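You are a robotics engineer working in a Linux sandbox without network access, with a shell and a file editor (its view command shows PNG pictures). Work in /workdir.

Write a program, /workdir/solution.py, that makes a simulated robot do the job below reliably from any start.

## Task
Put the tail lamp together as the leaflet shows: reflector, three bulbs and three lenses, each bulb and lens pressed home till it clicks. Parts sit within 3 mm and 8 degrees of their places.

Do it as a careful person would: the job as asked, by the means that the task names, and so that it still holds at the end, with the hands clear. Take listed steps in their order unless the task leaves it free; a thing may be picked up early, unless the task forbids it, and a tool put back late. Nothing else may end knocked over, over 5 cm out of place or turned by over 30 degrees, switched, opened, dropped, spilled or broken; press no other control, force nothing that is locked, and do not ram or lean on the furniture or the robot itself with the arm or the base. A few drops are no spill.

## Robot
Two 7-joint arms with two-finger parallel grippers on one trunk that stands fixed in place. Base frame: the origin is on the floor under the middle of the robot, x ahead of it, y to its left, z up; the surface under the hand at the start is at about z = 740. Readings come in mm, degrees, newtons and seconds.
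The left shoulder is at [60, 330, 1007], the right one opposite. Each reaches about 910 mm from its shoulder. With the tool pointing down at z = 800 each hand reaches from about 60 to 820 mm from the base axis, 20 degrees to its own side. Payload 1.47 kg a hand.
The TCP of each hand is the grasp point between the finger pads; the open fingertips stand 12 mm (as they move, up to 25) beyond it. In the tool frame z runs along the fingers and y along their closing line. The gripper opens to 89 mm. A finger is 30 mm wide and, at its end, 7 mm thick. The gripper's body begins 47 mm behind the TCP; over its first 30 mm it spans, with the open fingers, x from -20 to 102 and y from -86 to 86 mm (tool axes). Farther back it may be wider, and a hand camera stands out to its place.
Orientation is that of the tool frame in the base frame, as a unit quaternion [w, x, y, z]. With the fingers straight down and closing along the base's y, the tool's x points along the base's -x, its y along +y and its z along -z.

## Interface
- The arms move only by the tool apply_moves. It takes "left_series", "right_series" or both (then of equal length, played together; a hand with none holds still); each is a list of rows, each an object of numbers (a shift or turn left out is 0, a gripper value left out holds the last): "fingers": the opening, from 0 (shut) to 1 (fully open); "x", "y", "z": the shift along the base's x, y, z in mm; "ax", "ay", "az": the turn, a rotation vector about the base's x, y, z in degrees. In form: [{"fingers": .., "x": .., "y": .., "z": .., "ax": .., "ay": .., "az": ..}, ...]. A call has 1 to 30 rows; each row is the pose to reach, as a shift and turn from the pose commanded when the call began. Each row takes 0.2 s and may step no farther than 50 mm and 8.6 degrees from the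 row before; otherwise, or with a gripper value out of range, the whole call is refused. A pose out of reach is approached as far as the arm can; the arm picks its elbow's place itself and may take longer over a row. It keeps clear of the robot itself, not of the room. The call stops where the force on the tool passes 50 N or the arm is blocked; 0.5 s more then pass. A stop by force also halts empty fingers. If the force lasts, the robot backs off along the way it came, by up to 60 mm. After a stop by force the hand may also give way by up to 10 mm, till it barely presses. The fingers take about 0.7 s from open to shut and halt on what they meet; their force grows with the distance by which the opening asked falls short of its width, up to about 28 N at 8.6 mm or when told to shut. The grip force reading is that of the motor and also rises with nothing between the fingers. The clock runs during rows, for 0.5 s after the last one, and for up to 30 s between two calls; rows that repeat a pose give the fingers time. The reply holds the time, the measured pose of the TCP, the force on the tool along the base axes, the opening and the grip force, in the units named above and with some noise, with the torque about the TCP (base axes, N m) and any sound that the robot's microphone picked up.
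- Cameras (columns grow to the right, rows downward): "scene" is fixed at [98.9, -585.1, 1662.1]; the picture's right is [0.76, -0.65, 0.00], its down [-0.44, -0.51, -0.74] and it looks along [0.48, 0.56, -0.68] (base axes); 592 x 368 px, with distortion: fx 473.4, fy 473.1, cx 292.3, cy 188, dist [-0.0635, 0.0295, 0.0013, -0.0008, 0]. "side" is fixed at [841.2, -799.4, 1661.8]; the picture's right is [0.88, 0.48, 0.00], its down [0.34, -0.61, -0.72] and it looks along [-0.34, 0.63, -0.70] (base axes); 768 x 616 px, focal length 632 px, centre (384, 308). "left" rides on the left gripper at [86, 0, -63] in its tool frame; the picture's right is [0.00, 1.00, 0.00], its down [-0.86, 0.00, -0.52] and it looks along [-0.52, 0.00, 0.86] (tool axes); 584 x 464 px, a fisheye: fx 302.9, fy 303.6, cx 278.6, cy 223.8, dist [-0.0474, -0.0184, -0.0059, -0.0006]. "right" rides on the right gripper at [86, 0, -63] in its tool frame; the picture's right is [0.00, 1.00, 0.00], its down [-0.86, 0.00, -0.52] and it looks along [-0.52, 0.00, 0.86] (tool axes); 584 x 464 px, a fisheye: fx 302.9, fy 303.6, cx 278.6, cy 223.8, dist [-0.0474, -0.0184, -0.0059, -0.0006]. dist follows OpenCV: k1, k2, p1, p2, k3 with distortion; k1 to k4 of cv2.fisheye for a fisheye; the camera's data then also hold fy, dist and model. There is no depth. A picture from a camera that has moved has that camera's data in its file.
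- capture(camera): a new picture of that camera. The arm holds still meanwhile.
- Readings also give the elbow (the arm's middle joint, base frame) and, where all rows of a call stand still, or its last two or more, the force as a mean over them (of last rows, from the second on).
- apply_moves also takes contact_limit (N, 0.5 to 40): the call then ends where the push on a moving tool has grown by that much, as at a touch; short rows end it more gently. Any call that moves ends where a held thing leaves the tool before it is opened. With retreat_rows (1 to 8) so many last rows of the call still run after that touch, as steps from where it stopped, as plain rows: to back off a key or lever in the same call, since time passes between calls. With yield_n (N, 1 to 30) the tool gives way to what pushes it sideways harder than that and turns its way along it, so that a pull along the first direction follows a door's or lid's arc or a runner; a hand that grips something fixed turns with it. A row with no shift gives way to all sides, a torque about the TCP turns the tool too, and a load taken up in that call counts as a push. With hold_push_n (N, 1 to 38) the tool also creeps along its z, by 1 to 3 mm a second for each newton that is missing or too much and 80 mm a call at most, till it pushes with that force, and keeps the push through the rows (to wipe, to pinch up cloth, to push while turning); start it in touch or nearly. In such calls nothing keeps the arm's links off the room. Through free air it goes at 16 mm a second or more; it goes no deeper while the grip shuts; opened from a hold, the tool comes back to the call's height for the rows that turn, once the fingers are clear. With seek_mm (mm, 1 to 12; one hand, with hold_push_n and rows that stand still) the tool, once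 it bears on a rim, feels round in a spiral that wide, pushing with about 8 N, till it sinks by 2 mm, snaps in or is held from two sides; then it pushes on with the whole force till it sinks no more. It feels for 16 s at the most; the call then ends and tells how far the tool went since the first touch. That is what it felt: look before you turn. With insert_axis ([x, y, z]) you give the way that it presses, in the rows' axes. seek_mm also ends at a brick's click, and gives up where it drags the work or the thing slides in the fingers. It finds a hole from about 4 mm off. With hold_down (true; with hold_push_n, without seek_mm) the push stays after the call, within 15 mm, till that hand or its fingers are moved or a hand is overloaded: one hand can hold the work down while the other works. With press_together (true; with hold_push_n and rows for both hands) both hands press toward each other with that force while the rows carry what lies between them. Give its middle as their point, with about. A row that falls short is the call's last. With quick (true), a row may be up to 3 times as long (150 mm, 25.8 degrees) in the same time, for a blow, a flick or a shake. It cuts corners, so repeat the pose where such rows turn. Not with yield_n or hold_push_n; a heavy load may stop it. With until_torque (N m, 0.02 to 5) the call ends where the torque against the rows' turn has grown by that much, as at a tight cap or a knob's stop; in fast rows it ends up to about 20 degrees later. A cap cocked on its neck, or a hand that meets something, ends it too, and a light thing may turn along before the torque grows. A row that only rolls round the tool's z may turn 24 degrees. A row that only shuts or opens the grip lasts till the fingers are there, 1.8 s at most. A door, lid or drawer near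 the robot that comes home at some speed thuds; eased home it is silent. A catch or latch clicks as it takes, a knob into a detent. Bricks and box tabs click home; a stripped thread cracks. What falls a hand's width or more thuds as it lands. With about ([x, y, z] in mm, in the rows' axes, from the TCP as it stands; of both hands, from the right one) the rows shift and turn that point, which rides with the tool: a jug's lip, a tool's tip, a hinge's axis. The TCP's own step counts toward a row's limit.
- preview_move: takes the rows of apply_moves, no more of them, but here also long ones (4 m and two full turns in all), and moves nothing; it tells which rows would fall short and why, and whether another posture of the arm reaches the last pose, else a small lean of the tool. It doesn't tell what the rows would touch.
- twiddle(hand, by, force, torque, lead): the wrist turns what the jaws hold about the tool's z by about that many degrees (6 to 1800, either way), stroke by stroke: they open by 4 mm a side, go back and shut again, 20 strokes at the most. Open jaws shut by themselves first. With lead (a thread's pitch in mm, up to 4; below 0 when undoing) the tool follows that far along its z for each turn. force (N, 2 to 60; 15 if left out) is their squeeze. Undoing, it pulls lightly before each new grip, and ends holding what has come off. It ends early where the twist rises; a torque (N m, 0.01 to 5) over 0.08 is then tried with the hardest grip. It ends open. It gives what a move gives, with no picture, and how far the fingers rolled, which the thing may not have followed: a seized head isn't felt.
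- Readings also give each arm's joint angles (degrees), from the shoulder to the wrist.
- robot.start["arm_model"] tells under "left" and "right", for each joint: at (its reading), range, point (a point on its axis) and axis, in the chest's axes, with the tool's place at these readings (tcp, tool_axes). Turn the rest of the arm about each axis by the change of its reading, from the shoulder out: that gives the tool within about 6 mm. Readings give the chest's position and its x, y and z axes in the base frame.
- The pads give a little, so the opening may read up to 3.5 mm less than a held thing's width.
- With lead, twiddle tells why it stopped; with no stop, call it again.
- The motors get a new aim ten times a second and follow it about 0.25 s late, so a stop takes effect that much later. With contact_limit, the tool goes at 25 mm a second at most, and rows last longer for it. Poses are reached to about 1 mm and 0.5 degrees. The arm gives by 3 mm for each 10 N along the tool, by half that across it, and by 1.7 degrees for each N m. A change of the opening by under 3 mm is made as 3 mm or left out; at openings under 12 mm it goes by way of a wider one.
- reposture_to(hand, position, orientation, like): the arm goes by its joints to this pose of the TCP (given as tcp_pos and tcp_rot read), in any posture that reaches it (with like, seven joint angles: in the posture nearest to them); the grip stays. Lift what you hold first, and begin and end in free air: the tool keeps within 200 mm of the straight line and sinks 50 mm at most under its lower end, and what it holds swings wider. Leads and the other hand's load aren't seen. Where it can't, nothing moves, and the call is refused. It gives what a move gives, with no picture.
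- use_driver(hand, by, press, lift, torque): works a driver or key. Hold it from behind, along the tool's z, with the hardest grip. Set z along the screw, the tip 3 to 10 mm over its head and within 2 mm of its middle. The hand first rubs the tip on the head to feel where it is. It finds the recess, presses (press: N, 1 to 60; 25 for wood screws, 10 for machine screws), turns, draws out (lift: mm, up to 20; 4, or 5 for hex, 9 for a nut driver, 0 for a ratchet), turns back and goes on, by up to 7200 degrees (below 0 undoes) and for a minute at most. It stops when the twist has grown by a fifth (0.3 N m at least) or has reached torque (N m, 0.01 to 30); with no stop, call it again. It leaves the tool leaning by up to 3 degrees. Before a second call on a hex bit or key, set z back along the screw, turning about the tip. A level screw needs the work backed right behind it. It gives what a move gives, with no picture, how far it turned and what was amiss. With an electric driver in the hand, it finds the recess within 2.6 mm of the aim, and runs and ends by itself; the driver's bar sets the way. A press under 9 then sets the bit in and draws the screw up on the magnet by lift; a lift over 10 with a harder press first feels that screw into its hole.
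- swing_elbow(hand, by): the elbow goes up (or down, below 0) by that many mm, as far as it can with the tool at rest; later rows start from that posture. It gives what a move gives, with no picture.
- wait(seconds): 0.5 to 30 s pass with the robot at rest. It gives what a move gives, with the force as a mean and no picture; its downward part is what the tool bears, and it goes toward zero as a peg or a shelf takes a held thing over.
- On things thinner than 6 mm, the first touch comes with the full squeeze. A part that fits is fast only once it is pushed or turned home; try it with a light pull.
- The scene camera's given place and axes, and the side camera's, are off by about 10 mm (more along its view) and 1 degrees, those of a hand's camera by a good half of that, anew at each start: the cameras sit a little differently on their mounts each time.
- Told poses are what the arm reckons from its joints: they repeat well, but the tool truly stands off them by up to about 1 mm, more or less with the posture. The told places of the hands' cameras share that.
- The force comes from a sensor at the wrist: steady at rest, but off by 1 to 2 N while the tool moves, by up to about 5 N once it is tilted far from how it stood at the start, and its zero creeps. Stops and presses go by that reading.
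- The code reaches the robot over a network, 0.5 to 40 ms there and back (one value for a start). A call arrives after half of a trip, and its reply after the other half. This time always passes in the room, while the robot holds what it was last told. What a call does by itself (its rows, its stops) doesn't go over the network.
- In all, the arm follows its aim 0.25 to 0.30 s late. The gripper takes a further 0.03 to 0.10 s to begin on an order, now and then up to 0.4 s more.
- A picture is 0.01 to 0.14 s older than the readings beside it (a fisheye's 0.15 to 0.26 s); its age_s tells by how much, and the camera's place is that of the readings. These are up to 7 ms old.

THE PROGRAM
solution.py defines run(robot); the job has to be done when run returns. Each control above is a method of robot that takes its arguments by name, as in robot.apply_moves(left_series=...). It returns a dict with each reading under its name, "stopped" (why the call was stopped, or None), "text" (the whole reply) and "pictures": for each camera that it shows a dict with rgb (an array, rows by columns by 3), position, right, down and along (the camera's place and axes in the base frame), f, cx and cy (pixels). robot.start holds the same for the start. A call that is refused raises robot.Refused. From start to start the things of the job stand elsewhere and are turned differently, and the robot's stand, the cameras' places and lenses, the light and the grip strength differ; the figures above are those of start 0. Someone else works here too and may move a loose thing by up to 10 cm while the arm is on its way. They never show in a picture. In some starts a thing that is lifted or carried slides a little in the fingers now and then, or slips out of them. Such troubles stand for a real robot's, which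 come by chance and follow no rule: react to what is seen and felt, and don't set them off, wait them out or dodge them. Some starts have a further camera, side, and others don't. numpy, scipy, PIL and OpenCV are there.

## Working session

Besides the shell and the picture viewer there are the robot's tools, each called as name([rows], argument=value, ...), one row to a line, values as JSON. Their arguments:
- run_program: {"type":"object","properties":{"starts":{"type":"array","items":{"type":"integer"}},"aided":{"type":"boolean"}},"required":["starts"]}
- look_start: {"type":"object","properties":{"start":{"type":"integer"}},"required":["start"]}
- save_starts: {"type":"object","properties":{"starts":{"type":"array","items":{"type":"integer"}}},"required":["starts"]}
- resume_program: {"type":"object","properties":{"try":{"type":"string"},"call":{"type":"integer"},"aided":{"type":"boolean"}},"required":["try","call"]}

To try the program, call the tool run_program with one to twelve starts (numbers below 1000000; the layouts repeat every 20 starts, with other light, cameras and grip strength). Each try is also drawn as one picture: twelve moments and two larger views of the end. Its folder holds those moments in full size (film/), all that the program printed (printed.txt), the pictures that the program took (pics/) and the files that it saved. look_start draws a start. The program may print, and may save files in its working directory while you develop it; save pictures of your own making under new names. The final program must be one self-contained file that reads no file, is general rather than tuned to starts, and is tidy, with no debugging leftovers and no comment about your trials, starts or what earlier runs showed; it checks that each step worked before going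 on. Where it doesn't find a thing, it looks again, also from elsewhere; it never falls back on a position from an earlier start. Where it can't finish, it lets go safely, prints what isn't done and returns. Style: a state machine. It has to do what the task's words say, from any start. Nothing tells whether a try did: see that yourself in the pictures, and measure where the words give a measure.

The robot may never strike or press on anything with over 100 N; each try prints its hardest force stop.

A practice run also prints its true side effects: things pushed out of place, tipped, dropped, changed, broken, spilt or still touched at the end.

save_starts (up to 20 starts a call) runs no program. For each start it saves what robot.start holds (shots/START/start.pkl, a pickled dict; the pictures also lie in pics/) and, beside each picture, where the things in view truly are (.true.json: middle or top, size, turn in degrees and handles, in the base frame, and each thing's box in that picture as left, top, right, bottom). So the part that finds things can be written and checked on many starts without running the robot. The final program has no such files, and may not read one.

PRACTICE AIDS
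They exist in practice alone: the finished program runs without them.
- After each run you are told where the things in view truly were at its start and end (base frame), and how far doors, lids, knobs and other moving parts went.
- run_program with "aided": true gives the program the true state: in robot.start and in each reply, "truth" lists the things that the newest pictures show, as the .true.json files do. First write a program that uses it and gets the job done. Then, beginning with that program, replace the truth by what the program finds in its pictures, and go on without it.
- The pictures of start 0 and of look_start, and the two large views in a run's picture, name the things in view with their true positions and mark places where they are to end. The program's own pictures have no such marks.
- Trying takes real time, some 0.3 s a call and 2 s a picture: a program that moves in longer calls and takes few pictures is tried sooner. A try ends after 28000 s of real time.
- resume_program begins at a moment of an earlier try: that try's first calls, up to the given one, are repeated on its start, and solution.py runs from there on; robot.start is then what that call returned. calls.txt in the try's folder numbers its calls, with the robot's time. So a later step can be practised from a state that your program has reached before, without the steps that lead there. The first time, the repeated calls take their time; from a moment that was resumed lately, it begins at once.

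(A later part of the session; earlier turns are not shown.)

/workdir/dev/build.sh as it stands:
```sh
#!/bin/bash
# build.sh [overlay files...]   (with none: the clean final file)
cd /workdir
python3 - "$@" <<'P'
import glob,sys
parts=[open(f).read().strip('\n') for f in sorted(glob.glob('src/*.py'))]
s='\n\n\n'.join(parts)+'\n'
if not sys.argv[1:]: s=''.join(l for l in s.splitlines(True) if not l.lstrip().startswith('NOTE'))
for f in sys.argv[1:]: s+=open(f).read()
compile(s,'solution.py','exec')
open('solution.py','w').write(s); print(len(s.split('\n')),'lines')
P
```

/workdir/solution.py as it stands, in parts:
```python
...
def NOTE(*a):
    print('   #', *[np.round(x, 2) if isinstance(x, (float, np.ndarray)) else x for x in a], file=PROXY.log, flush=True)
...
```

```bash
cd /workdir; dev/build.sh; grep -c "NOTE\|truth" solution.py; cp solution.py backup/clean_057.py; cp -r src backup/src_057; grep -n "^>>\|#\|open_to/grip" runs/056_start180/log.txt | cut -c1-200 | sed -n '1,62p'
```

```text
1751 lines
0
1:>> calibrate_hands 0
21:   # calibrated [690.1   49.53 740.29  -0.07] [ 6.83  5.29 -0.48  0.    0.27 -0.03] 0.6
41:   # calibrated [689.2   47.91 745.18  -1.02] [13.48 -0.57 -9.93 -0.9  -2.36 -0.2 ] 0.6
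42:>> survey 38
62:   # survey ('tail lens', array([783., 272., 770.]), 79, np.False_) ('indicator lens', array([ 779., -235.,  770.]), -1, np.False_) ('indicator lens', array([ 770., -104.,  770.]), -1, np.False_) (
63:>> choose 57
64:>> decide 57
65:   # plan tail lens left [782.49 270.57 789.27 239.28 -25.  ] [662.8  296.98 789.27 238.98 -25.  ] 89.0 1.88 False
66:>> approach 57
71:   # sight tail lens [ 3.94 -0.17  0.  ] -1.96 0.31
72:>> reach 61
78:   # sight tail lens [2.39 0.05 0.  ] -0.14 0.35
82:   # sight tail lens [ 1.69 -0.29  0.  ] 0.22 0.47
84:>> grip 70
85:71 577.4 open_to/grip l [790.1 269.7 790. ] F [-0.8  1.   2.5] M [-0.11 -0.09 -0.06] w 54.2 j [ 11  60  -1  60 -28  54  84] 
86:>> carry 71
91:>> set_down 75
95:   # touch (0, 0) 0.29 [-0.09 -0.2   0.29]
97:>> release 79
100:>> check 81
104:   # check [2.43 1.22 0.  ] 0.47
105:>> choose 84
106:>> decide 84
107:   # plan tail lens left [666.2  299.83 786.2   60.28  -5.  ] [689.2   48.15 826.2   88.98  -5.  ] 66.0 25.97 True
108:>> approach 84
112:   # sight tail lens [-2.68 -1.6   0.  ] -0.99 0.48
113:>> reach 87
119:   # sight tail lens [-2.06 -0.36  0.  ] 0.02 0.44
123:   # sight tail lens [-1.7 -0.4  0. ] 0.03 0.48
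125:>> grip 96
126:97 608.9 open_to/grip l [660.2 297.9 786.3] F [-0.6  0.6  0.2] M [-0.07 -0.09  0.02] w 53.9 j [   0   39    3   92    3   52 -121] 
127:>> carry 97
132:>> gauge 101
135:   # slide [ 0. -0. -0.]
136:>> seat 103
140:   # touch [-0.3, 0] 6.0 [-0.11 -0.62  6.  ]
143:   # leaned 5.71
148:   # touch [-1.5, 0] 6.3 [-2.09  0.37  6.3 ]
151:   # leaned 6.3
156:   # touch [1, 0] 6.3 [ 0.92 -0.19  6.3 ]
159:   # leaned 6.01
164:   # touch [-0.3, 0] 6.2 [0.47 0.51 6.2 ]
167:   # leaned 5.91
172:   # touch [-0.3, 1.5] 5.81 [-0.63  1.46  5.81]
175:   # leaned 5.91
180:   # touch [-0.3, -1.5] 6.0 [-0.23 -1.8   6.  ]
184:   # leaned 5.0
189:   # touch [-1.5, 0] 6.3 [-1.42  0.4   6.3 ]
192:   # leaned 6.11
197:   # touch [1, 0] 6.1 [0.41 0.46 6.1 ]
200:   # leaned 6.1
205:   # touch [-2.8, 0] 6.1 [-2.33 -0.57  6.1 ]
209:   # leaned 6.1
214:   # touch [2.3, 0] 6.1 [1.89 0.41 6.1 ]
217:   # leaned 6.0
222:   # touch [-0.3, 2] 6.1 [-0.4   1.31  6.1 ]
225:   # leaned 5.91
230:   # touch [-0.3, -2] 4.3 [ 0.71 -2.25  4.3 ]
233:   # leaned 4.11
236:>> recover 178
238:>> carry 179
243:>> set_down 183
```

```bash
cd /workdir; for d in runs/053_*; do echo "$d $(stat -c %y $d/solution.py | cut -c12-19) $(ls $d/pics | head -1 | xargs -I{} stat -c %y $d/pics/{} | cut -c12-19) $(stat -c %y $d/film.png | cut -c12-19)"; done; cmp solution.py backup/clean_057.py && echo same
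```

```text
runs/053_start178 08:07:15 00:00:00 00:00:00
runs/053_start179 08:07:41 00:00:00 00:00:00
runs/053_start180 08:08:09 00:00:00 00:00:00
runs/053_start181 08:08:10 00:00:00 00:00:00
runs/053_start182 08:07:16 00:00:00 00:00:00
runs/053_start183 08:07:39 00:00:00 00:00:00
runs/053_start184 08:08:08 00:00:00 00:00:00
runs/053_start185 08:07:40 00:00:00 00:00:00
runs/053_start186 08:08:06 00:00:00 00:00:00
runs/053_start187 08:07:16 00:00:00 00:00:00
runs/053_start188 08:07:39 00:00:00 00:00:00
runs/053_start189 08:07:16 00:00:00 00:00:00
same
```

run_program(starts=[190,191,192,193,194,195,196,197,198,199,200,201], aided=false)

```text
start 190: the program ran to its end; ended at 530 s after 401 calls; force stops 0; side effects: none; picture: runs/057_start190/film.png
truly, at the start (base frame, mm): reflector bowl middle [635.0, 297.0, 748.0], turned -14.0 degrees; stop lamp bulb middle [524.0, -218.0, 758.0], turned -163.0 degrees; tail lamp lens middle [579.0, 123.0, 765.0], turned -161.0 degrees; indicator bulb middle [701.0, 233.0, 755.0], turned 112.0 degrees; indicator bulb middle [746.0, -188.0, 755.0], turned 39.0 degrees; indicator lens middle [778.0, -20.0, 765.0], turned 106.0 degrees; indicator lens middle [686.0, -166.0, 765.0], turned 17.0 degrees; distance tube middle [660.0, -855.0, 762.0], turned -90.0 degrees; bright drive sprocket middle [720.0, -515.0, 757.0], turned -90.0 degrees; sprocket board middle [720.0, -515.0, 747.0], turned -90.0 degrees
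truly, at the end (base frame, mm): reflector bowl middle [690.0, 50.0, 794.0], turned -74.0 degrees; stop lamp bulb middle [690.0, 50.0, 806.0], turned -88.0 degrees; tail lamp lens middle [690.0, 50.0, 805.0], turned -90.0 degrees; indicator bulb middle [690.0, 150.0, 803.0], turned 90.0 degrees; indicator bulb middle [690.0, -50.0, 803.0], turned 88.0 degrees; indicator lens middle [690.0, 150.0, 805.0], turned 137.0 degrees; indicator lens middle [690.0, -50.0, 805.0], turned 17.0 degrees; bright drive sprocket middle [720.0, -515.0, 757.0], turned -90.0 degrees; sprocket board middle [720.0, -515.0, 747.0], turned -90.0 degrees; bulb holder middle [585.0, -120.0, 748.0], turned -90.0 degrees; door middle [51.0, 572.0, 999.0], turned to 0.0 degrees (shut 0.0, open 100.0)
truly, parts that move: door turns from 0 (shut) to 100 (open) degrees: 0 at the start, 0 to 0 on the way, 0 at the end
The reflector lies on its seat.
The stop bulb has clicked home.
The indicator bulb has clicked home.
The indicator bulb has clicked home.
The tail lens has clicked home.
The indicator lens has clicked home.
The indicator lens has clicked home.

start 191: the program ran to its end; ended at 531 s after 405 calls; force stops 0; side effects: none; picture: runs/057_start191/film.png
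truly, at the start (base frame, mm): reflector bowl middle [601.0, 271.0, 748.0], turned 99.0 degrees; stop lamp bulb middle [566.0, 102.0, 758.0], turned 139.0 degrees; tail lamp lens middle [705.0, 260.0, 765.0], turned -109.0 degrees; indicator bulb middle [591.0, -241.0, 755.0], turned -94.0 degrees; indicator bulb middle [590.0, 58.0, 755.0], turned -159.0 degrees; indicator lens middle [689.0, -160.0, 765.0], turned -18.0 degrees; indicator lens middle [778.0, 81.0, 765.0], turned 79.0 degrees; bulb holder middle [585.0, -120.0, 748.0], turned -90.0 degrees
truly, at the end (base frame, mm): reflector bowl middle [690.0, 50.0, 794.0], turned 99.0 degrees; stop lamp bulb middle [690.0, 50.0, 806.0], turned 89.0 degrees; tail lamp lens middle [690.0, 50.0, 805.0], turned -90.0 degrees; indicator bulb middle [690.0, -50.0, 803.0], turned -87.0 degrees; indicator bulb middle [690.0, 150.0, 803.0], turned -91.0 degrees; indicator lens middle [690.0, -50.0, 805.0], turned 37.0 degrees; indicator lens middle [690.0, 150.0, 805.0], turned 86.0 degrees; bright drive sprocket middle [720.0, -515.0, 757.0], turned -90.0 degrees; sprocket board middle [720.0, -515.0, 747.0], turned -90.0 degrees; bulb holder middle [585.0, -120.0, 748.0], turned -90.0 degrees; door middle [51.0, 572.0, 999.0], turned to 0.0 degrees (shut 0.0, open 100.0)
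truly, parts that move: door turns from 0 (shut) to 100 (open) degrees: 0 at the start, 0 to 0 on the way, 0 at the end
The reflector lies on its seat.
The stop bulb has clicked home.
The indicator bulb has clicked home.
The indicator bulb has clicked home.
The tail lens has clicked home.
The indicator lens has clicked home.
The indicator lens has clicked home.

start 192: the program ran to its end; ended at 534 s after 404 calls; force stops 0; side effects: none; picture: runs/057_start192/film.png
truly, at the start (base frame, mm): reflector bowl middle [724.0, 262.0, 748.0], turned -11.0 degrees; stop lamp bulb middle [692.0, -170.0, 758.0], turned 32.0 degrees; tail lamp lens middle [580.0, 276.0, 765.0], turned -130.0 degrees; indicator bulb middle [594.0, -247.0, 755.0], turned -79.0 degrees; indicator bulb middle [618.0, 144.0, 755.0], turned 107.0 degrees; indicator lens middle [576.0, 56.0, 765.0], turned -101.0 degrees; indicator lens middle [763.0, -131.0, 765.0], turned 55.0 degrees; bright drive sprocket middle [720.0, -515.0, 757.0], turned -90.0 degrees; sprocket board middle [720.0, -515.0, 747.0], turned -90.0 degrees; distance tube middle [660.0, -855.0, 762.0], turned -90.0 degrees
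truly, at the end (base frame, mm): reflector bowl middle [691.0, 50.0, 794.0], turned -26.0 degrees; stop lamp bulb middle [690.0, 50.0, 806.0], turned 90.0 degrees; tail lamp lens middle [690.0, 50.0, 805.0], turned -90.0 degrees; indicator bulb middle [690.0, -50.0, 803.0], turned -90.0 degrees; indicator bulb middle [690.0, 150.0, 803.0], turned 88.0 degrees; indicator lens middle [690.0, 150.0, 805.0], turned -101.0 degrees; indicator lens middle [690.0, -50.0, 805.0], turned 55.0 degrees; bright drive sprocket middle [720.0, -515.0, 757.0], turned -90.0 degrees; sprocket board middle [720.0, -515.0, 747.0], turned -90.0 degrees; bulb holder middle [585.0, -120.0, 748.0], turned -90.0 degrees; door middle [51.0, 572.0, 999.0], turned to 0.0 degrees (shut 0.0, open 100.0)
truly, parts that move: door turns from 0 (shut) to 100 (open) degrees: 0 at the start, 0 to 0 on the way, 0 at the end
The reflector lies on its seat.
The stop bulb has clicked home.
The indicator bulb has clicked home.
The indicator bulb has clicked home.
The tail lens has clicked home.
The indicator lens has clicked home.
The indicator lens has clicked home.

start 193: the program ran to its end; ended at 464 s after 363 calls; force stops 0; side effects: none; picture: runs/057_start193/film.png
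truly, at the start (base frame, mm): reflector bowl middle [410.0, 648.0, 748.0], turned 112.0 degrees; stop lamp bulb middle [562.0, 527.0, 758.0], turned -38.0 degrees; tail lamp lens middle [374.0, 450.0, 765.0], turned 121.0 degrees; indicator bulb middle [450.0, 358.0, 755.0], turned -89.0 degrees; indicator bulb middle [656.0, 167.0, 755.0], turned -135.0 degrees; indicator lens middle [655.0, 459.0, 765.0], turned -42.0 degrees; indicator lens middle [751.0, 293.0, 765.0], turned 27.0 degrees; bulb holder middle [569.0, 258.0, 748.0], turned -45.0 degrees
truly, at the end (base frame, mm): reflector bowl middle [523.0, 453.0, 794.0], turned 112.0 degrees; stop lamp bulb middle [523.0, 453.0, 806.0], turned -46.0 degrees; tail lamp lens middle [523.0, 453.0, 805.0], turned 135.0 degrees; indicator bulb middle [452.0, 523.0, 803.0], turned -45.0 degrees; indicator bulb middle [594.0, 382.0, 803.0], turned -48.0 degrees; indicator lens middle [594.0, 382.0, 805.0], turned -42.0 degrees; indicator lens middle [452.0, 523.0, 805.0], turned 27.0 degrees; bulb holder middle [569.0, 258.0, 748.0], turned -45.0 degrees; lamp leaflet middle [734.0, 596.0, 873.0], turned -47.0 degrees
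The reflector lies on its seat.
The stop bulb has clicked home.
The indicator bulb has clicked home.
The indicator bulb has clicked home.
The tail lens has clicked home.
The indicator lens has clicked home.
The indicator lens has clicked home.

start 194: the program ran to its end; ended at 546 s after 407 calls; force stops 0; side effects: none; picture: runs/057_start194/film.png
truly, at the start (base frame, mm): reflector bowl middle [608.0, 41.0, 748.0], turned -115.0 degrees; stop lamp bulb middle [603.0, 272.0, 758.0], turned 70.0 degrees; tail lamp lens middle [585.0, 140.0, 765.0], turned 139.0 degrees; indicator bulb middle [700.0, -232.0, 755.0], turned -89.0 degrees; indicator bulb middle [665.0, -158.0, 755.0], turned 93.0 degrees; indicator lens middle [759.0, -154.0, 765.0], turned -112.0 degrees; indicator lens middle [780.0, 48.0, 765.0], turned 157.0 degrees; bulb holder middle [585.0, -120.0, 748.0], turned -90.0 degrees
truly, at the end (base frame, mm): reflector bowl middle [690.0, 50.0, 794.0], turned -10.0 degrees; stop lamp bulb middle [690.0, 50.0, 806.0], turned 91.0 degrees; tail lamp lens middle [690.0, 50.0, 805.0], turned 90.0 degrees; indicator bulb middle [690.0, -50.0, 803.0], turned -90.0 degrees; indicator bulb middle [690.0, 150.0, 803.0], turned 90.0 degrees; indicator lens middle [690.0, -50.0, 805.0], turned -112.0 degrees; indicator lens middle [690.0, 150.0, 805.0], turned 157.0 degrees; bright drive sprocket middle [720.0, -515.0, 757.0], turned -90.0 degrees; sprocket board middle [720.0, -515.0, 747.0], turned -90.0 degrees; bulb holder middle [585.0, -120.0, 748.0], turned -90.0 degrees; door middle [51.0, 572.0, 999.0], turned to 0.0 degrees (shut 0.0, open 100.0)
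truly, parts that move: door turns from 0 (shut) to 100 (open) degrees: 0 at the start, 0 to 0 on the way, 0 at the end
The reflector lies on its seat.
The stop bulb has clicked home.
The indicator bulb has clicked home.
The indicator bulb has clicked home.
The tail lens has clicked home.
The indicator lens has clicked home.
The indicator lens has clicked home.

start 195: the program ran to its end; ended at 603 s after 431 calls; force stops 0; side effects: none; picture: runs/057_start195/film.png
truly, at the start (base frame, mm): reflector bowl middle [576.0, 300.0, 748.0], turned -1.0 degrees; stop lamp bulb middle [766.0, -26.0, 758.0], turned -64.0 degrees; tail lamp lens middle [591.0, 90.0, 765.0], turned -84.0 degrees; indicator bulb middle [523.0, -290.0, 755.0], turned 162.0 degrees; indicator bulb middle [540.0, -36.0, 755.0], turned -100.0 degrees; indicator lens middle [744.0, -167.0, 765.0], turned 24.0 degrees; indicator lens middle [759.0, -261.0, 765.0], turned -40.0 degrees; bulb holder middle [585.0, -170.0, 748.0], turned -90.0 degrees
truly, at the end (base frame, mm): reflector bowl middle [689.0, 0.0, 794.0], turned -75.0 degrees; stop lamp bulb middle [690.0, 0.0, 806.0], turned -92.0 degrees; tail lamp lens middle [690.0, 0.0, 805.0], turned -90.0 degrees; indicator bulb middle [690.0, -100.0, 803.0], turned 89.0 degrees; indicator bulb middle [690.0, 100.0, 803.0], turned -91.0 degrees; indicator lens middle [690.0, 100.0, 805.0], turned -6.0 degrees; indicator lens middle [690.0, -100.0, 805.0], turned -38.0 degrees; bulb holder middle [585.0, -170.0, 748.0], turned -90.0 degrees; bright drive sprocket middle [720.0, -565.0, 757.0], turned -90.0 degrees; sprocket board middle [720.0, -565.0, 747.0], turned -90.0 degrees; door middle [51.0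, 522.0, 999.0], turned to 0.0 degrees (shut 0.0, open 100.0)
truly, parts that move: door turns from 0 (shut) to 100 (open) degrees: 0 at the start, 0 to 0 on the way, 0 at the end
The reflector lies on its seat.
The stop bulb has clicked home.
The indicator bulb has clicked home.
The indicator bulb has clicked home.
The tail lens has clicked home.
reach: the indicator lens is no longer where it was
The indicator lens has clicked home.
The indicator lens has clicked home.

start 196: the program ran to its end; ended at 613 s after 444 calls; force stops 0; side effects: none; picture: runs/057_start196/film.png
truly, at the start (base frame, mm): reflector bowl middle [588.0, 250.0, 748.0], turned -56.0 degrees; stop lamp bulb middle [662.0, -117.0, 758.0], turned 7.0 degrees; tail lamp lens middle [693.0, 282.0, 765.0], turned 51.0 degrees; indicator bulb middle [587.0, 95.0, 755.0], turned -99.0 degrees; indicator bulb middle [711.0, -99.0, 755.0], turned -33.0 degrees; indicator lens middle [726.0, -156.0, 765.0], turned 71.0 degrees; indicator lens middle [762.0, 34.0, 765.0], turned 75.0 degrees; bulb holder middle [585.0, -120.0, 748.0], turned -90.0 degrees
truly, at the end (base frame, mm): reflector bowl middle [691.0, 49.0, 794.0], turned -56.0 degrees; stop lamp bulb middle [690.0, 50.0, 806.0], turned 89.0 degrees; tail lamp lens middle [690.0, 50.0, 805.0], turned 90.0 degrees; indicator bulb middle [690.0, 150.0, 803.0], turned -89.0 degrees; indicator bulb middle [690.0, -50.0, 803.0], turned -90.0 degrees; indicator lens middle [690.0, -50.0, 805.0], turned 71.0 degrees; indicator lens middle [690.0, 150.0, 805.0], turned 44.0 degrees; bright drive sprocket middle [720.0, -515.0, 757.0], turned -90.0 degrees; sprocket board middle [720.0, -515.0, 747.0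], turned -90.0 degrees; bulb holder middle [585.0, -120.0, 748.0], turned -90.0 degrees; door middle [51.0, 572.0, 999.0], turned to 0.0 degrees (shut 0.0, open 100.0)
truly, parts that move: door turns from 0 (shut) to 100 (open) degrees: 0 at the start, 0 to 0 on the way, 0 at the end
The reflector lies on its seat.
The stop bulb has clicked home.
The indicator bulb has clicked home.
The indicator bulb has clicked home.
The tail lens has clicked home.
The indicator lens has clicked home.
reach: the indicator lens is no longer where it was
The indicator lens has clicked home.

start 197: the program ran to its end; ended at 539 s after 413 calls; force stops 0; side effects: none; picture: runs/057_start197/film.png
truly, at the start (base frame, mm): reflector bowl middle [578.0, 335.0, 748.0], turned -59.0 degrees; stop lamp bulb middle [653.0, -241.0, 758.0], turned -125.0 degrees; tail lamp lens middle [590.0, 115.0, 765.0], turned 61.0 degrees; indicator bulb middle [546.0, 243.0, 755.0], turned -49.0 degrees; indicator bulb middle [553.0, 14.0, 755.0], turned -115.0 degrees; indicator lens middle [722.0, -157.0, 765.0], turned -104.0 degrees; indicator lens middle [780.0, 6.0, 765.0], turned 136.0 degrees
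truly, at the end (base frame, mm): reflector bowl middle [689.0, 50.0, 794.0], turned -59.0 degrees; stop lamp bulb middle [690.0, 50.0, 806.0], turned -90.0 degrees; tail lamp lens middle [690.0, 50.0, 805.0], turned 90.0 degrees; indicator bulb middle [690.0, 150.0, 803.0], turned -90.0 degrees; indicator bulb middle [690.0, -50.0, 803.0], turned -89.0 degrees; indicator lens middle [690.0, -50.0, 805.0], turned -104.0 degrees; indicator lens middle [690.0, 150.0, 805.0], turned 135.0 degrees; bright drive sprocket middle [720.0, -515.0, 757.0], turned -90.0 degrees; sprocket board middle [720.0, -515.0, 747.0], turned -90.0 degrees; bulb holder middle [585.0, -120.0, 748.0], turned -90.0 degrees; door middle [51.0, 572.0, 999.0], turned to 0.0 degrees (shut 0.0, open 100.0)
truly, parts that move: door turns from 0 (shut) to 100 (open) degrees: 0 at the start, 0 to 0 on the way, 0 at the end
The reflector lies on its seat.
The stop bulb has clicked home.
The indicator bulb has clicked home.
The indicator bulb has clicked home.
The tail lens has clicked home.
The indicator lens has clicked home.
The indicator lens has clicked home.

start 198: the program ran to its end; ended at 520 s after 397 calls; force stops 0; side effects: none; picture: runs/057_start198/film.png
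truly, at the start (base frame, mm): reflector bowl middle [735.0, 278.0, 748.0], turned 23.0 degrees; stop lamp bulb middle [798.0, -89.0, 758.0], turned -139.0 degrees; tail lamp lens middle [636.0, 268.0, 765.0], turned 27.0 degrees; indicator bulb middle [639.0, -235.0, 755.0], turned -124.0 degrees; indicator bulb middle [544.0, -236.0, 755.0], turned -111.0 degrees; indicator lens middle [734.0, -145.0, 765.0], turned -176.0 degrees; indicator lens middle [583.0, 67.0, 765.0], turned 76.0 degrees
truly, at the end (base frame, mm): reflector bowl middle [690.0, 50.0, 794.0], turned 23.0 degrees; tail lamp lens middle [690.0, 50.0, 805.0], turned 90.0 degrees; indicator bulb middle [690.0, -50.0, 803.0], turned -92.0 degrees; indicator lens middle [690.0, -50.0, 805.0], turned -176.0 degrees; indicator lens middle [690.0, 150.0, 805.0], turned 76.0 degrees; bright drive sprocket middle [720.0, -515.0, 757.0], turned -90.0 degrees; sprocket board middle [720.0, -515.0, 747.0], turned -90.0 degrees; bulb holder middle [585.0, -120.0, 748.0], turned -90.0 degrees; door middle [51.0, 572.0, 999.0], turned to 0.0 degrees (shut 0.0, open 100.0)
truly, parts that move: door turns from 0 (shut) to 100 (open) degrees: 0 at the start, 0 to 0 on the way, 0 at the end
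The reflector lies on its seat.
The stop bulb has clicked home.
The indicator bulb has clicked home.
The indicator bulb has clicked home.
The tail lens has clicked home.
The indicator lens has clicked home.
The indicator lens has clicked home.

start 199: the program ran to its end; ended at 1260 s after 782 calls; force stops 0; side effects: none; picture: runs/057_start199/film.png
truly, at the start (base frame, mm): reflector bowl middle [726.0, 327.0, 748.0], turned 33.0 degrees; stop lamp bulb middle [526.0, -104.0, 758.0], turned -20.0 degrees; tail lamp lens middle [591.0, 194.0, 765.0], turned -129.0 degrees; indicator bulb middle [798.0, 31.0, 755.0], turned -57.0 degrees; indicator bulb middle [568.0, -244.0, 755.0], turned 82.0 degrees; indicator lens middle [566.0, 66.0, 765.0], turned -54.0 degrees; indicator lens middle [716.0, -165.0, 765.0], turned -168.0 degrees; bulb holder middle [585.0, -120.0, 748.0], turned -90.0 degrees
truly, at the end (base frame, mm): reflector bowl middle [691.0, 49.0, 794.0], turned 33.0 degrees; tail lamp lens middle [690.0, 50.0, 805.0], turned -90.0 degrees; indicator bulb middle [690.0, 150.0, 803.0], turned -87.0 degrees; indicator bulb middle [690.0, -50.0, 803.0], turned 87.0 degrees; indicator lens middle [690.0, 150.0, 805.0], turned -54.0 degrees; indicator lens middle [690.0, -50.0, 805.0], turned -168.0 degrees; bright drive sprocket middle [720.0, -515.0, 757.0], turned -90.0 degrees; sprocket board middle [720.0, -515.0, 747.0], turned -90.0 degrees; bulb holder middle [585.0, -120.0, 748.0], turned -90.0 degrees; door middle [51.0, 572.0, 999.0], turned to 0.0 degrees (shut 0.0, open 100.0)
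truly, parts that move: door turns from 0 (shut) to 100 (open) degrees: 0 at the start, 0 to 0 on the way, 0 at the end
The reflector lies on its seat.
inspect: the stop bulb is no longer where it was
check: the stop bulb hasn't stayed where it was put
check: the stop bulb hasn't stayed where it was put
The stop bulb has clicked home.
The indicator bulb has clicked home.
The indicator bulb has clicked home.
The tail lens has clicked home.
The indicator lens has clicked home.
The indicator lens has clicked home.

start 200: the program ran to its end; ended at 684 s after 520 calls; force stops 0; side effects: none; picture: runs/057_start200/film.png
truly, at the start (base frame, mm): reflector bowl middle [594.0, 38.0, 748.0], turned -175.0 degrees; stop lamp bulb middle [656.0, -213.0, 758.0], turned 91.0 degrees; tail lamp lens middle [686.0, 278.0, 765.0], turned 72.0 degrees; indicator bulb middle [548.0, 72.0, 755.0], turned 94.0 degrees; indicator bulb middle [701.0, -158.0, 755.0], turned 4.0 degrees; indicator lens middle [771.0, -103.0, 765.0], turned 17.0 degrees; indicator lens middle [780.0, -236.0, 765.0], turned 130.0 degrees; bulb holder middle [585.0, -120.0, 748.0], turned -90.0 degrees
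truly, at the end (base frame, mm): reflector bowl middle [690.0, 50.0, 794.0], turned -175.0 degrees; stop lamp bulb middle [690.0, 50.0, 806.0], turned 90.0 degrees; tail lamp lens middle [690.0, 50.0, 805.0], turned 90.0 degrees; indicator bulb middle [690.0, 150.0, 803.0], turned 93.0 degrees; indicator bulb middle [690.0, -50.0, 803.0], turned 90.0 degrees; indicator lens middle [690.0, 150.0, 805.0], turned -11.0 degrees; indicator lens middle [690.0, -50.0, 805.0], turned 130.0 degrees; bright drive sprocket middle [720.0, -515.0, 757.0], turned -90.0 degrees; sprocket board middle [720.0, -515.0, 747.0], turned -90.0 degrees; bulb holder middle [585.0, -120.0, 748.0], turned -90.0 degrees; door middle [51.0, 572.0, 999.0], turned to 0.0 degrees (shut 0.0, open 100.0)
truly, parts that move: door turns from 0 (shut) to 100 (open) degrees: 0 at the start, 0 to 0 on the way, 0 at the end
The reflector lies on its seat.
The stop bulb has clicked home.
The indicator bulb has clicked home.
The indicator bulb has clicked home.
The tail lens has clicked home.
The indicator lens has clicked home.
seat: the indicator lens doesn't go in
The indicator lens has clicked home.

start 201: the program ran to its end; ended at 714 s after 510 calls; force stops 0; side effects: none; picture: runs/057_start201/film.png
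truly, at the start (base frame, mm): reflector bowl middle [587.0, 57.0, 748.0], turned -99.0 degrees; stop lamp bulb middle [675.0, -155.0, 758.0], turned 92.0 degrees; tail lamp lens middle [611.0, 248.0, 765.0], turned 153.0 degrees; indicator bulb middle [769.0, 42.0, 755.0], turned -30.0 degrees; indicator bulb middle [745.0, -148.0, 755.0], turned 140.0 degrees; indicator lens middle [686.0, -218.0, 765.0], turned -108.0 degrees; indicator lens middle [567.0, 141.0, 765.0], turned -65.0 degrees
truly, at the end (base frame, mm): reflector bowl middle [691.0, 49.0, 794.0], turned -100.0 degrees; tail lamp lens middle [690.0, 50.0, 805.0], turned 90.0 degrees; indicator bulb middle [690.0, 150.0, 803.0], turned -91.0 degrees; indicator bulb middle [690.0, -50.0, 803.0], turned 91.0 degrees; indicator lens middle [690.0, -50.0, 805.0], turned -108.0 degrees; indicator lens middle [690.0, 150.0, 805.0], turned -70.0 degrees; bright drive sprocket middle [720.0, -515.0, 757.0], turned -90.0 degrees; sprocket board middle [720.0, -515.0, 747.0], turned -90.0 degrees; bulb holder middle [585.0, -120.0, 748.0], turned -90.0 degrees; door middle [51.0, 572.0, 999.0], turned to 0.0 degrees (shut 0.0, open 100.0)
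truly, parts that move: door turns from 0 (shut) to 100 (open) degrees: 0 at the start, 0 to 0 on the way, 0 at the end
The reflector lies on its seat.
inspect: the stop bulb is no longer where it was
The stop bulb has clicked home.
The indicator bulb has clicked home.
The indicator bulb has clicked home.
The tail lens has clicked home.
The indicator lens has clicked home.
The indicator lens has clicked home.
```

```bash
cd /workdir; cmp solution.py runs/057_start199/solution.py && echo same; python3 - <<'E'
import cv2,glob,numpy as np
def tile(f,n,size=(292,232)):
    i=cv2.resize(cv2.imread(f),size,interpolation=cv2.INTER_AREA); cv2.putText(i,n,(3,14),0,0.45,(0,255,255),1); return i
def pics(s): return sorted(glob.glob(f'runs/057_start{s}/pics/*.png'))
rows=[]
for s in (198,199,201,200):
    P=pics(s); print(s,len(P)); sel=P[-15:-9] if s!=200 else P[-14:-2:2]
    rows.append(np.hstack([tile(f,f'{s} '+f.split('/')[-1][:-4]) for f in sel]))
cv2.imwrite('pics/v1.png',np.vstack(rows))
P=pics(199); sel=P[24:24+120:3]; T=[tile(f,f.split('/')[-1][:-4],(219,174)) for f in sel]
while len(T)%8: T.append(T[0]*0)
cv2.imwrite('pics/v2.png',np.vstack([np.hstack(T[i:i+8]) for i in range(0,len(T),8)]))
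E
```

```text
same
198 81
199 172
201 108
200 86
```

View /workdir/pics/v1.png

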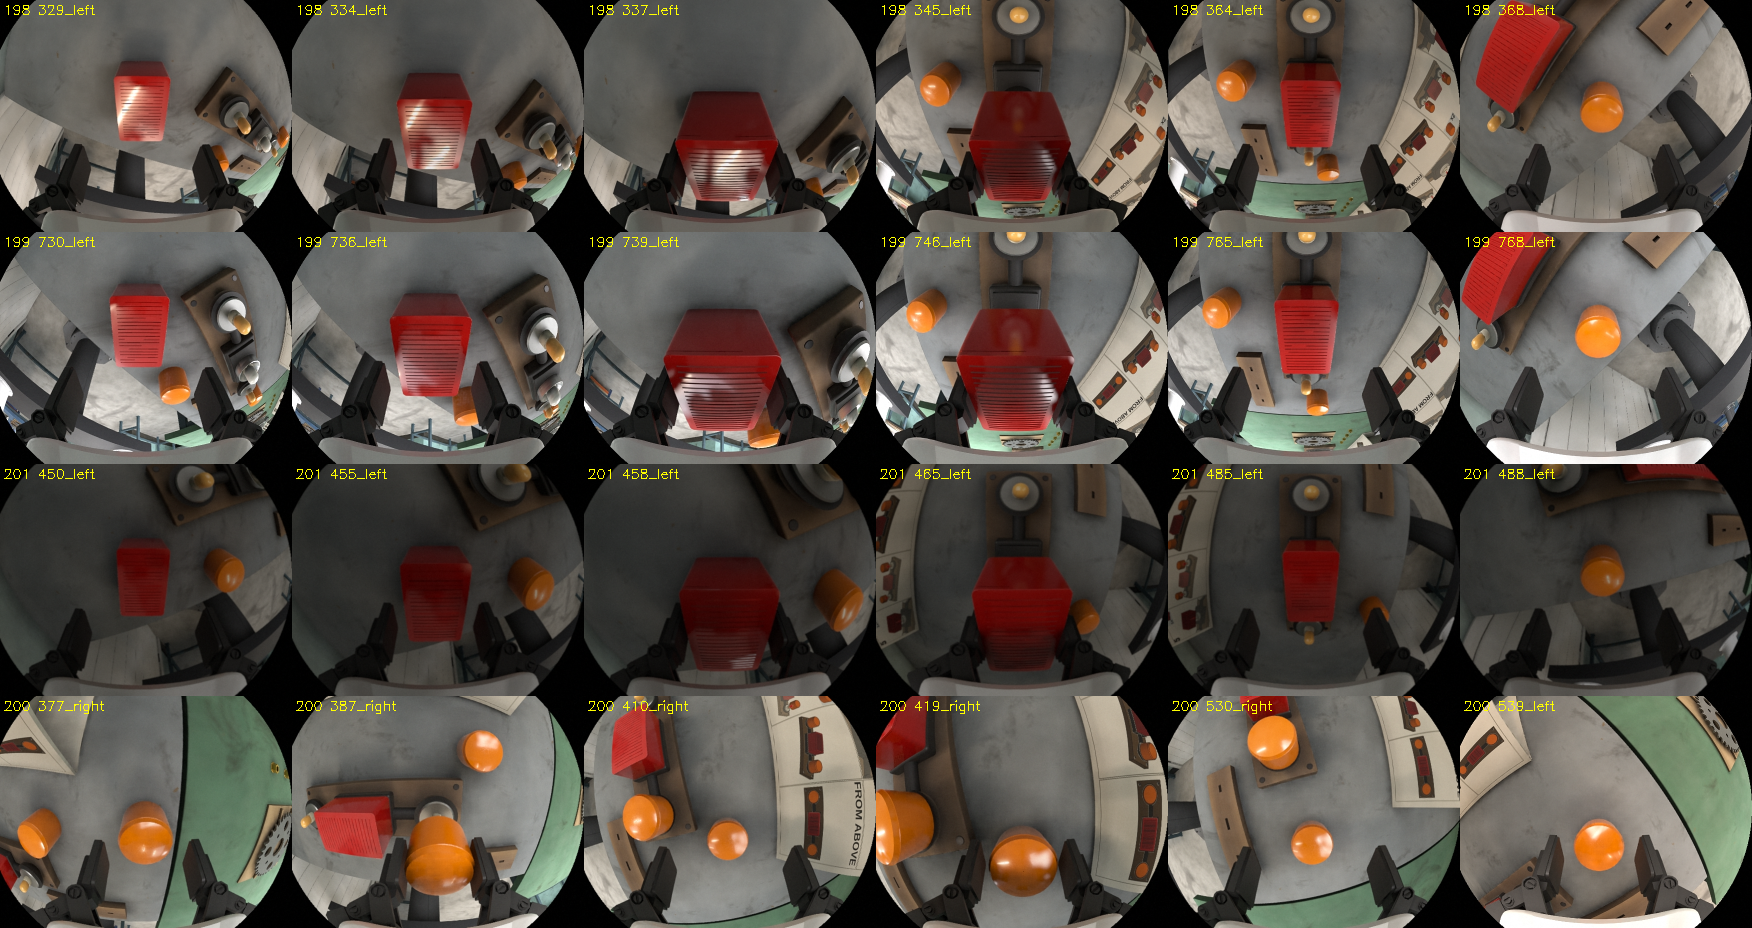

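View /workdir/pics/v2.png

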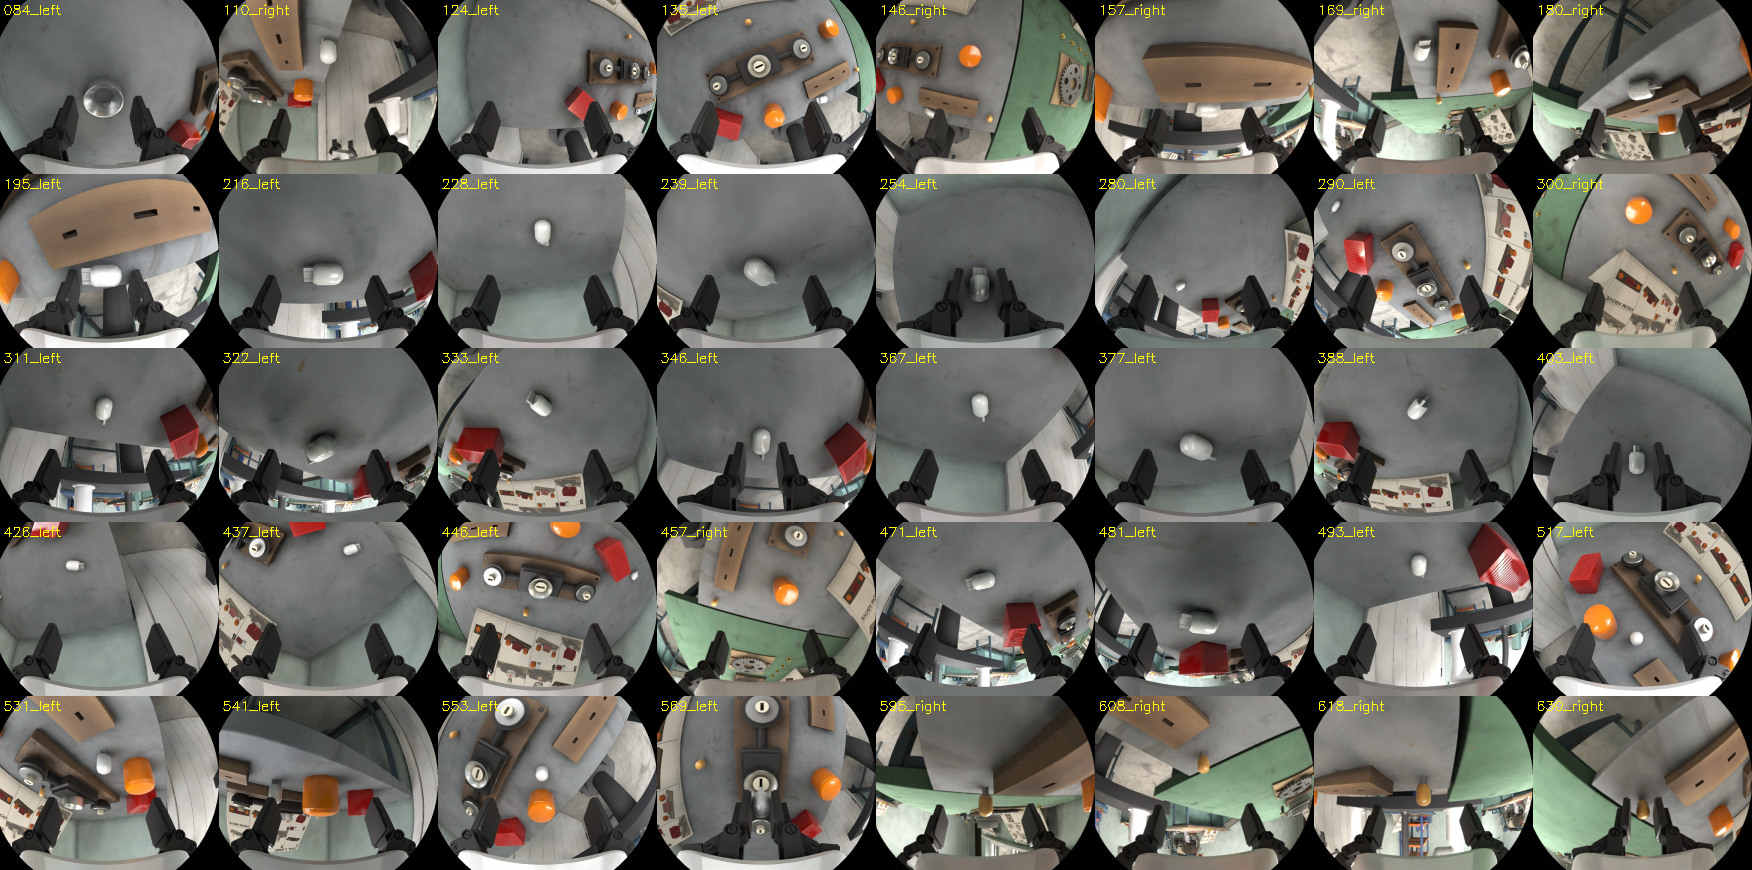

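```bash
cd /workdir; python3 - <<'E'
import cv2,glob,numpy as np
def tile(f,n,size=(250,198),gain=1):
    i=cv2.resize(cv2.imread(f),size,interpolation=cv2.INTER_AREA); i=np.clip(i*float(gain),0,255).astype(np.uint8); cv2.putText(i,n,(3,14),0,0.45,(0,255,255),1); return i
def pics(s): return sorted(glob.glob(f'runs/057_start{s}/pics/*.png'))
n=lambda f:f.split('/')[-1][:-4]
T=[tile(f,'199 '+n(f)) for f in pics(199)[26:32]]
P=pics(201)
T+=[tile(f,'201 '+n(f),gain=2) for f in P[24:30]+P[38:68:5]+P[-26:-14:2]]
cv2.imwrite('pics/v1.png',np.vstack([np.hstack(T[i:i+6]) for i in range(0,24,6)]))
E
grep -c "NOTE\|truth\|open(" solution.py; grep -n "^import\|^from" solution.py; cmp solution.py backup/clean_057.py && echo same
```

```text
0
9:import itertools
10:from dataclasses import dataclass, replace
11:from functools import cached_property
13:import cv2
14:import numpy as np
15:from scipy.ndimage import gaussian_filter1d
16:from scipy.optimize import least_squares
17:from scipy.spatial.transform import Rotation
same
```

View /workdir/pics/v1.png

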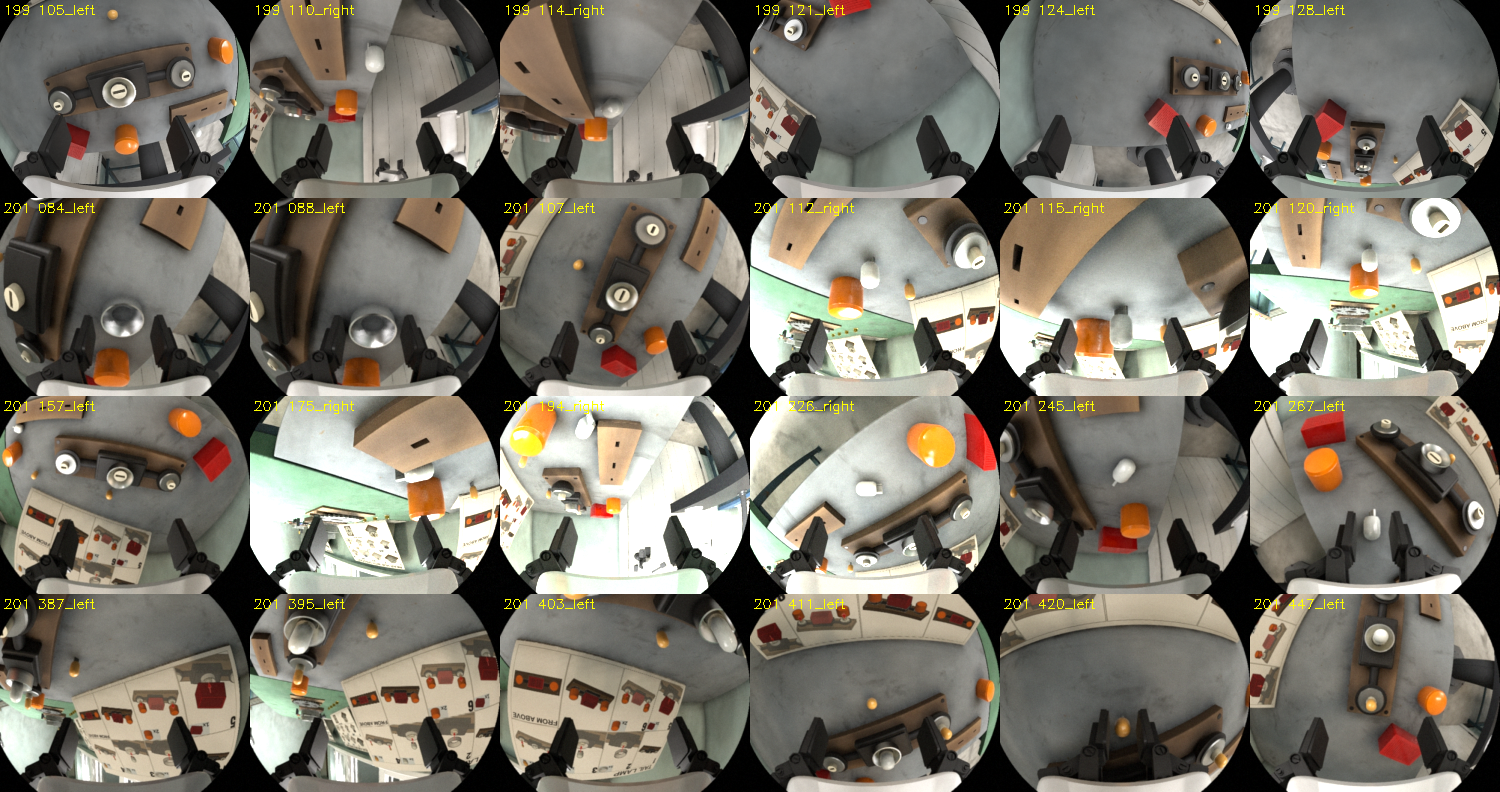

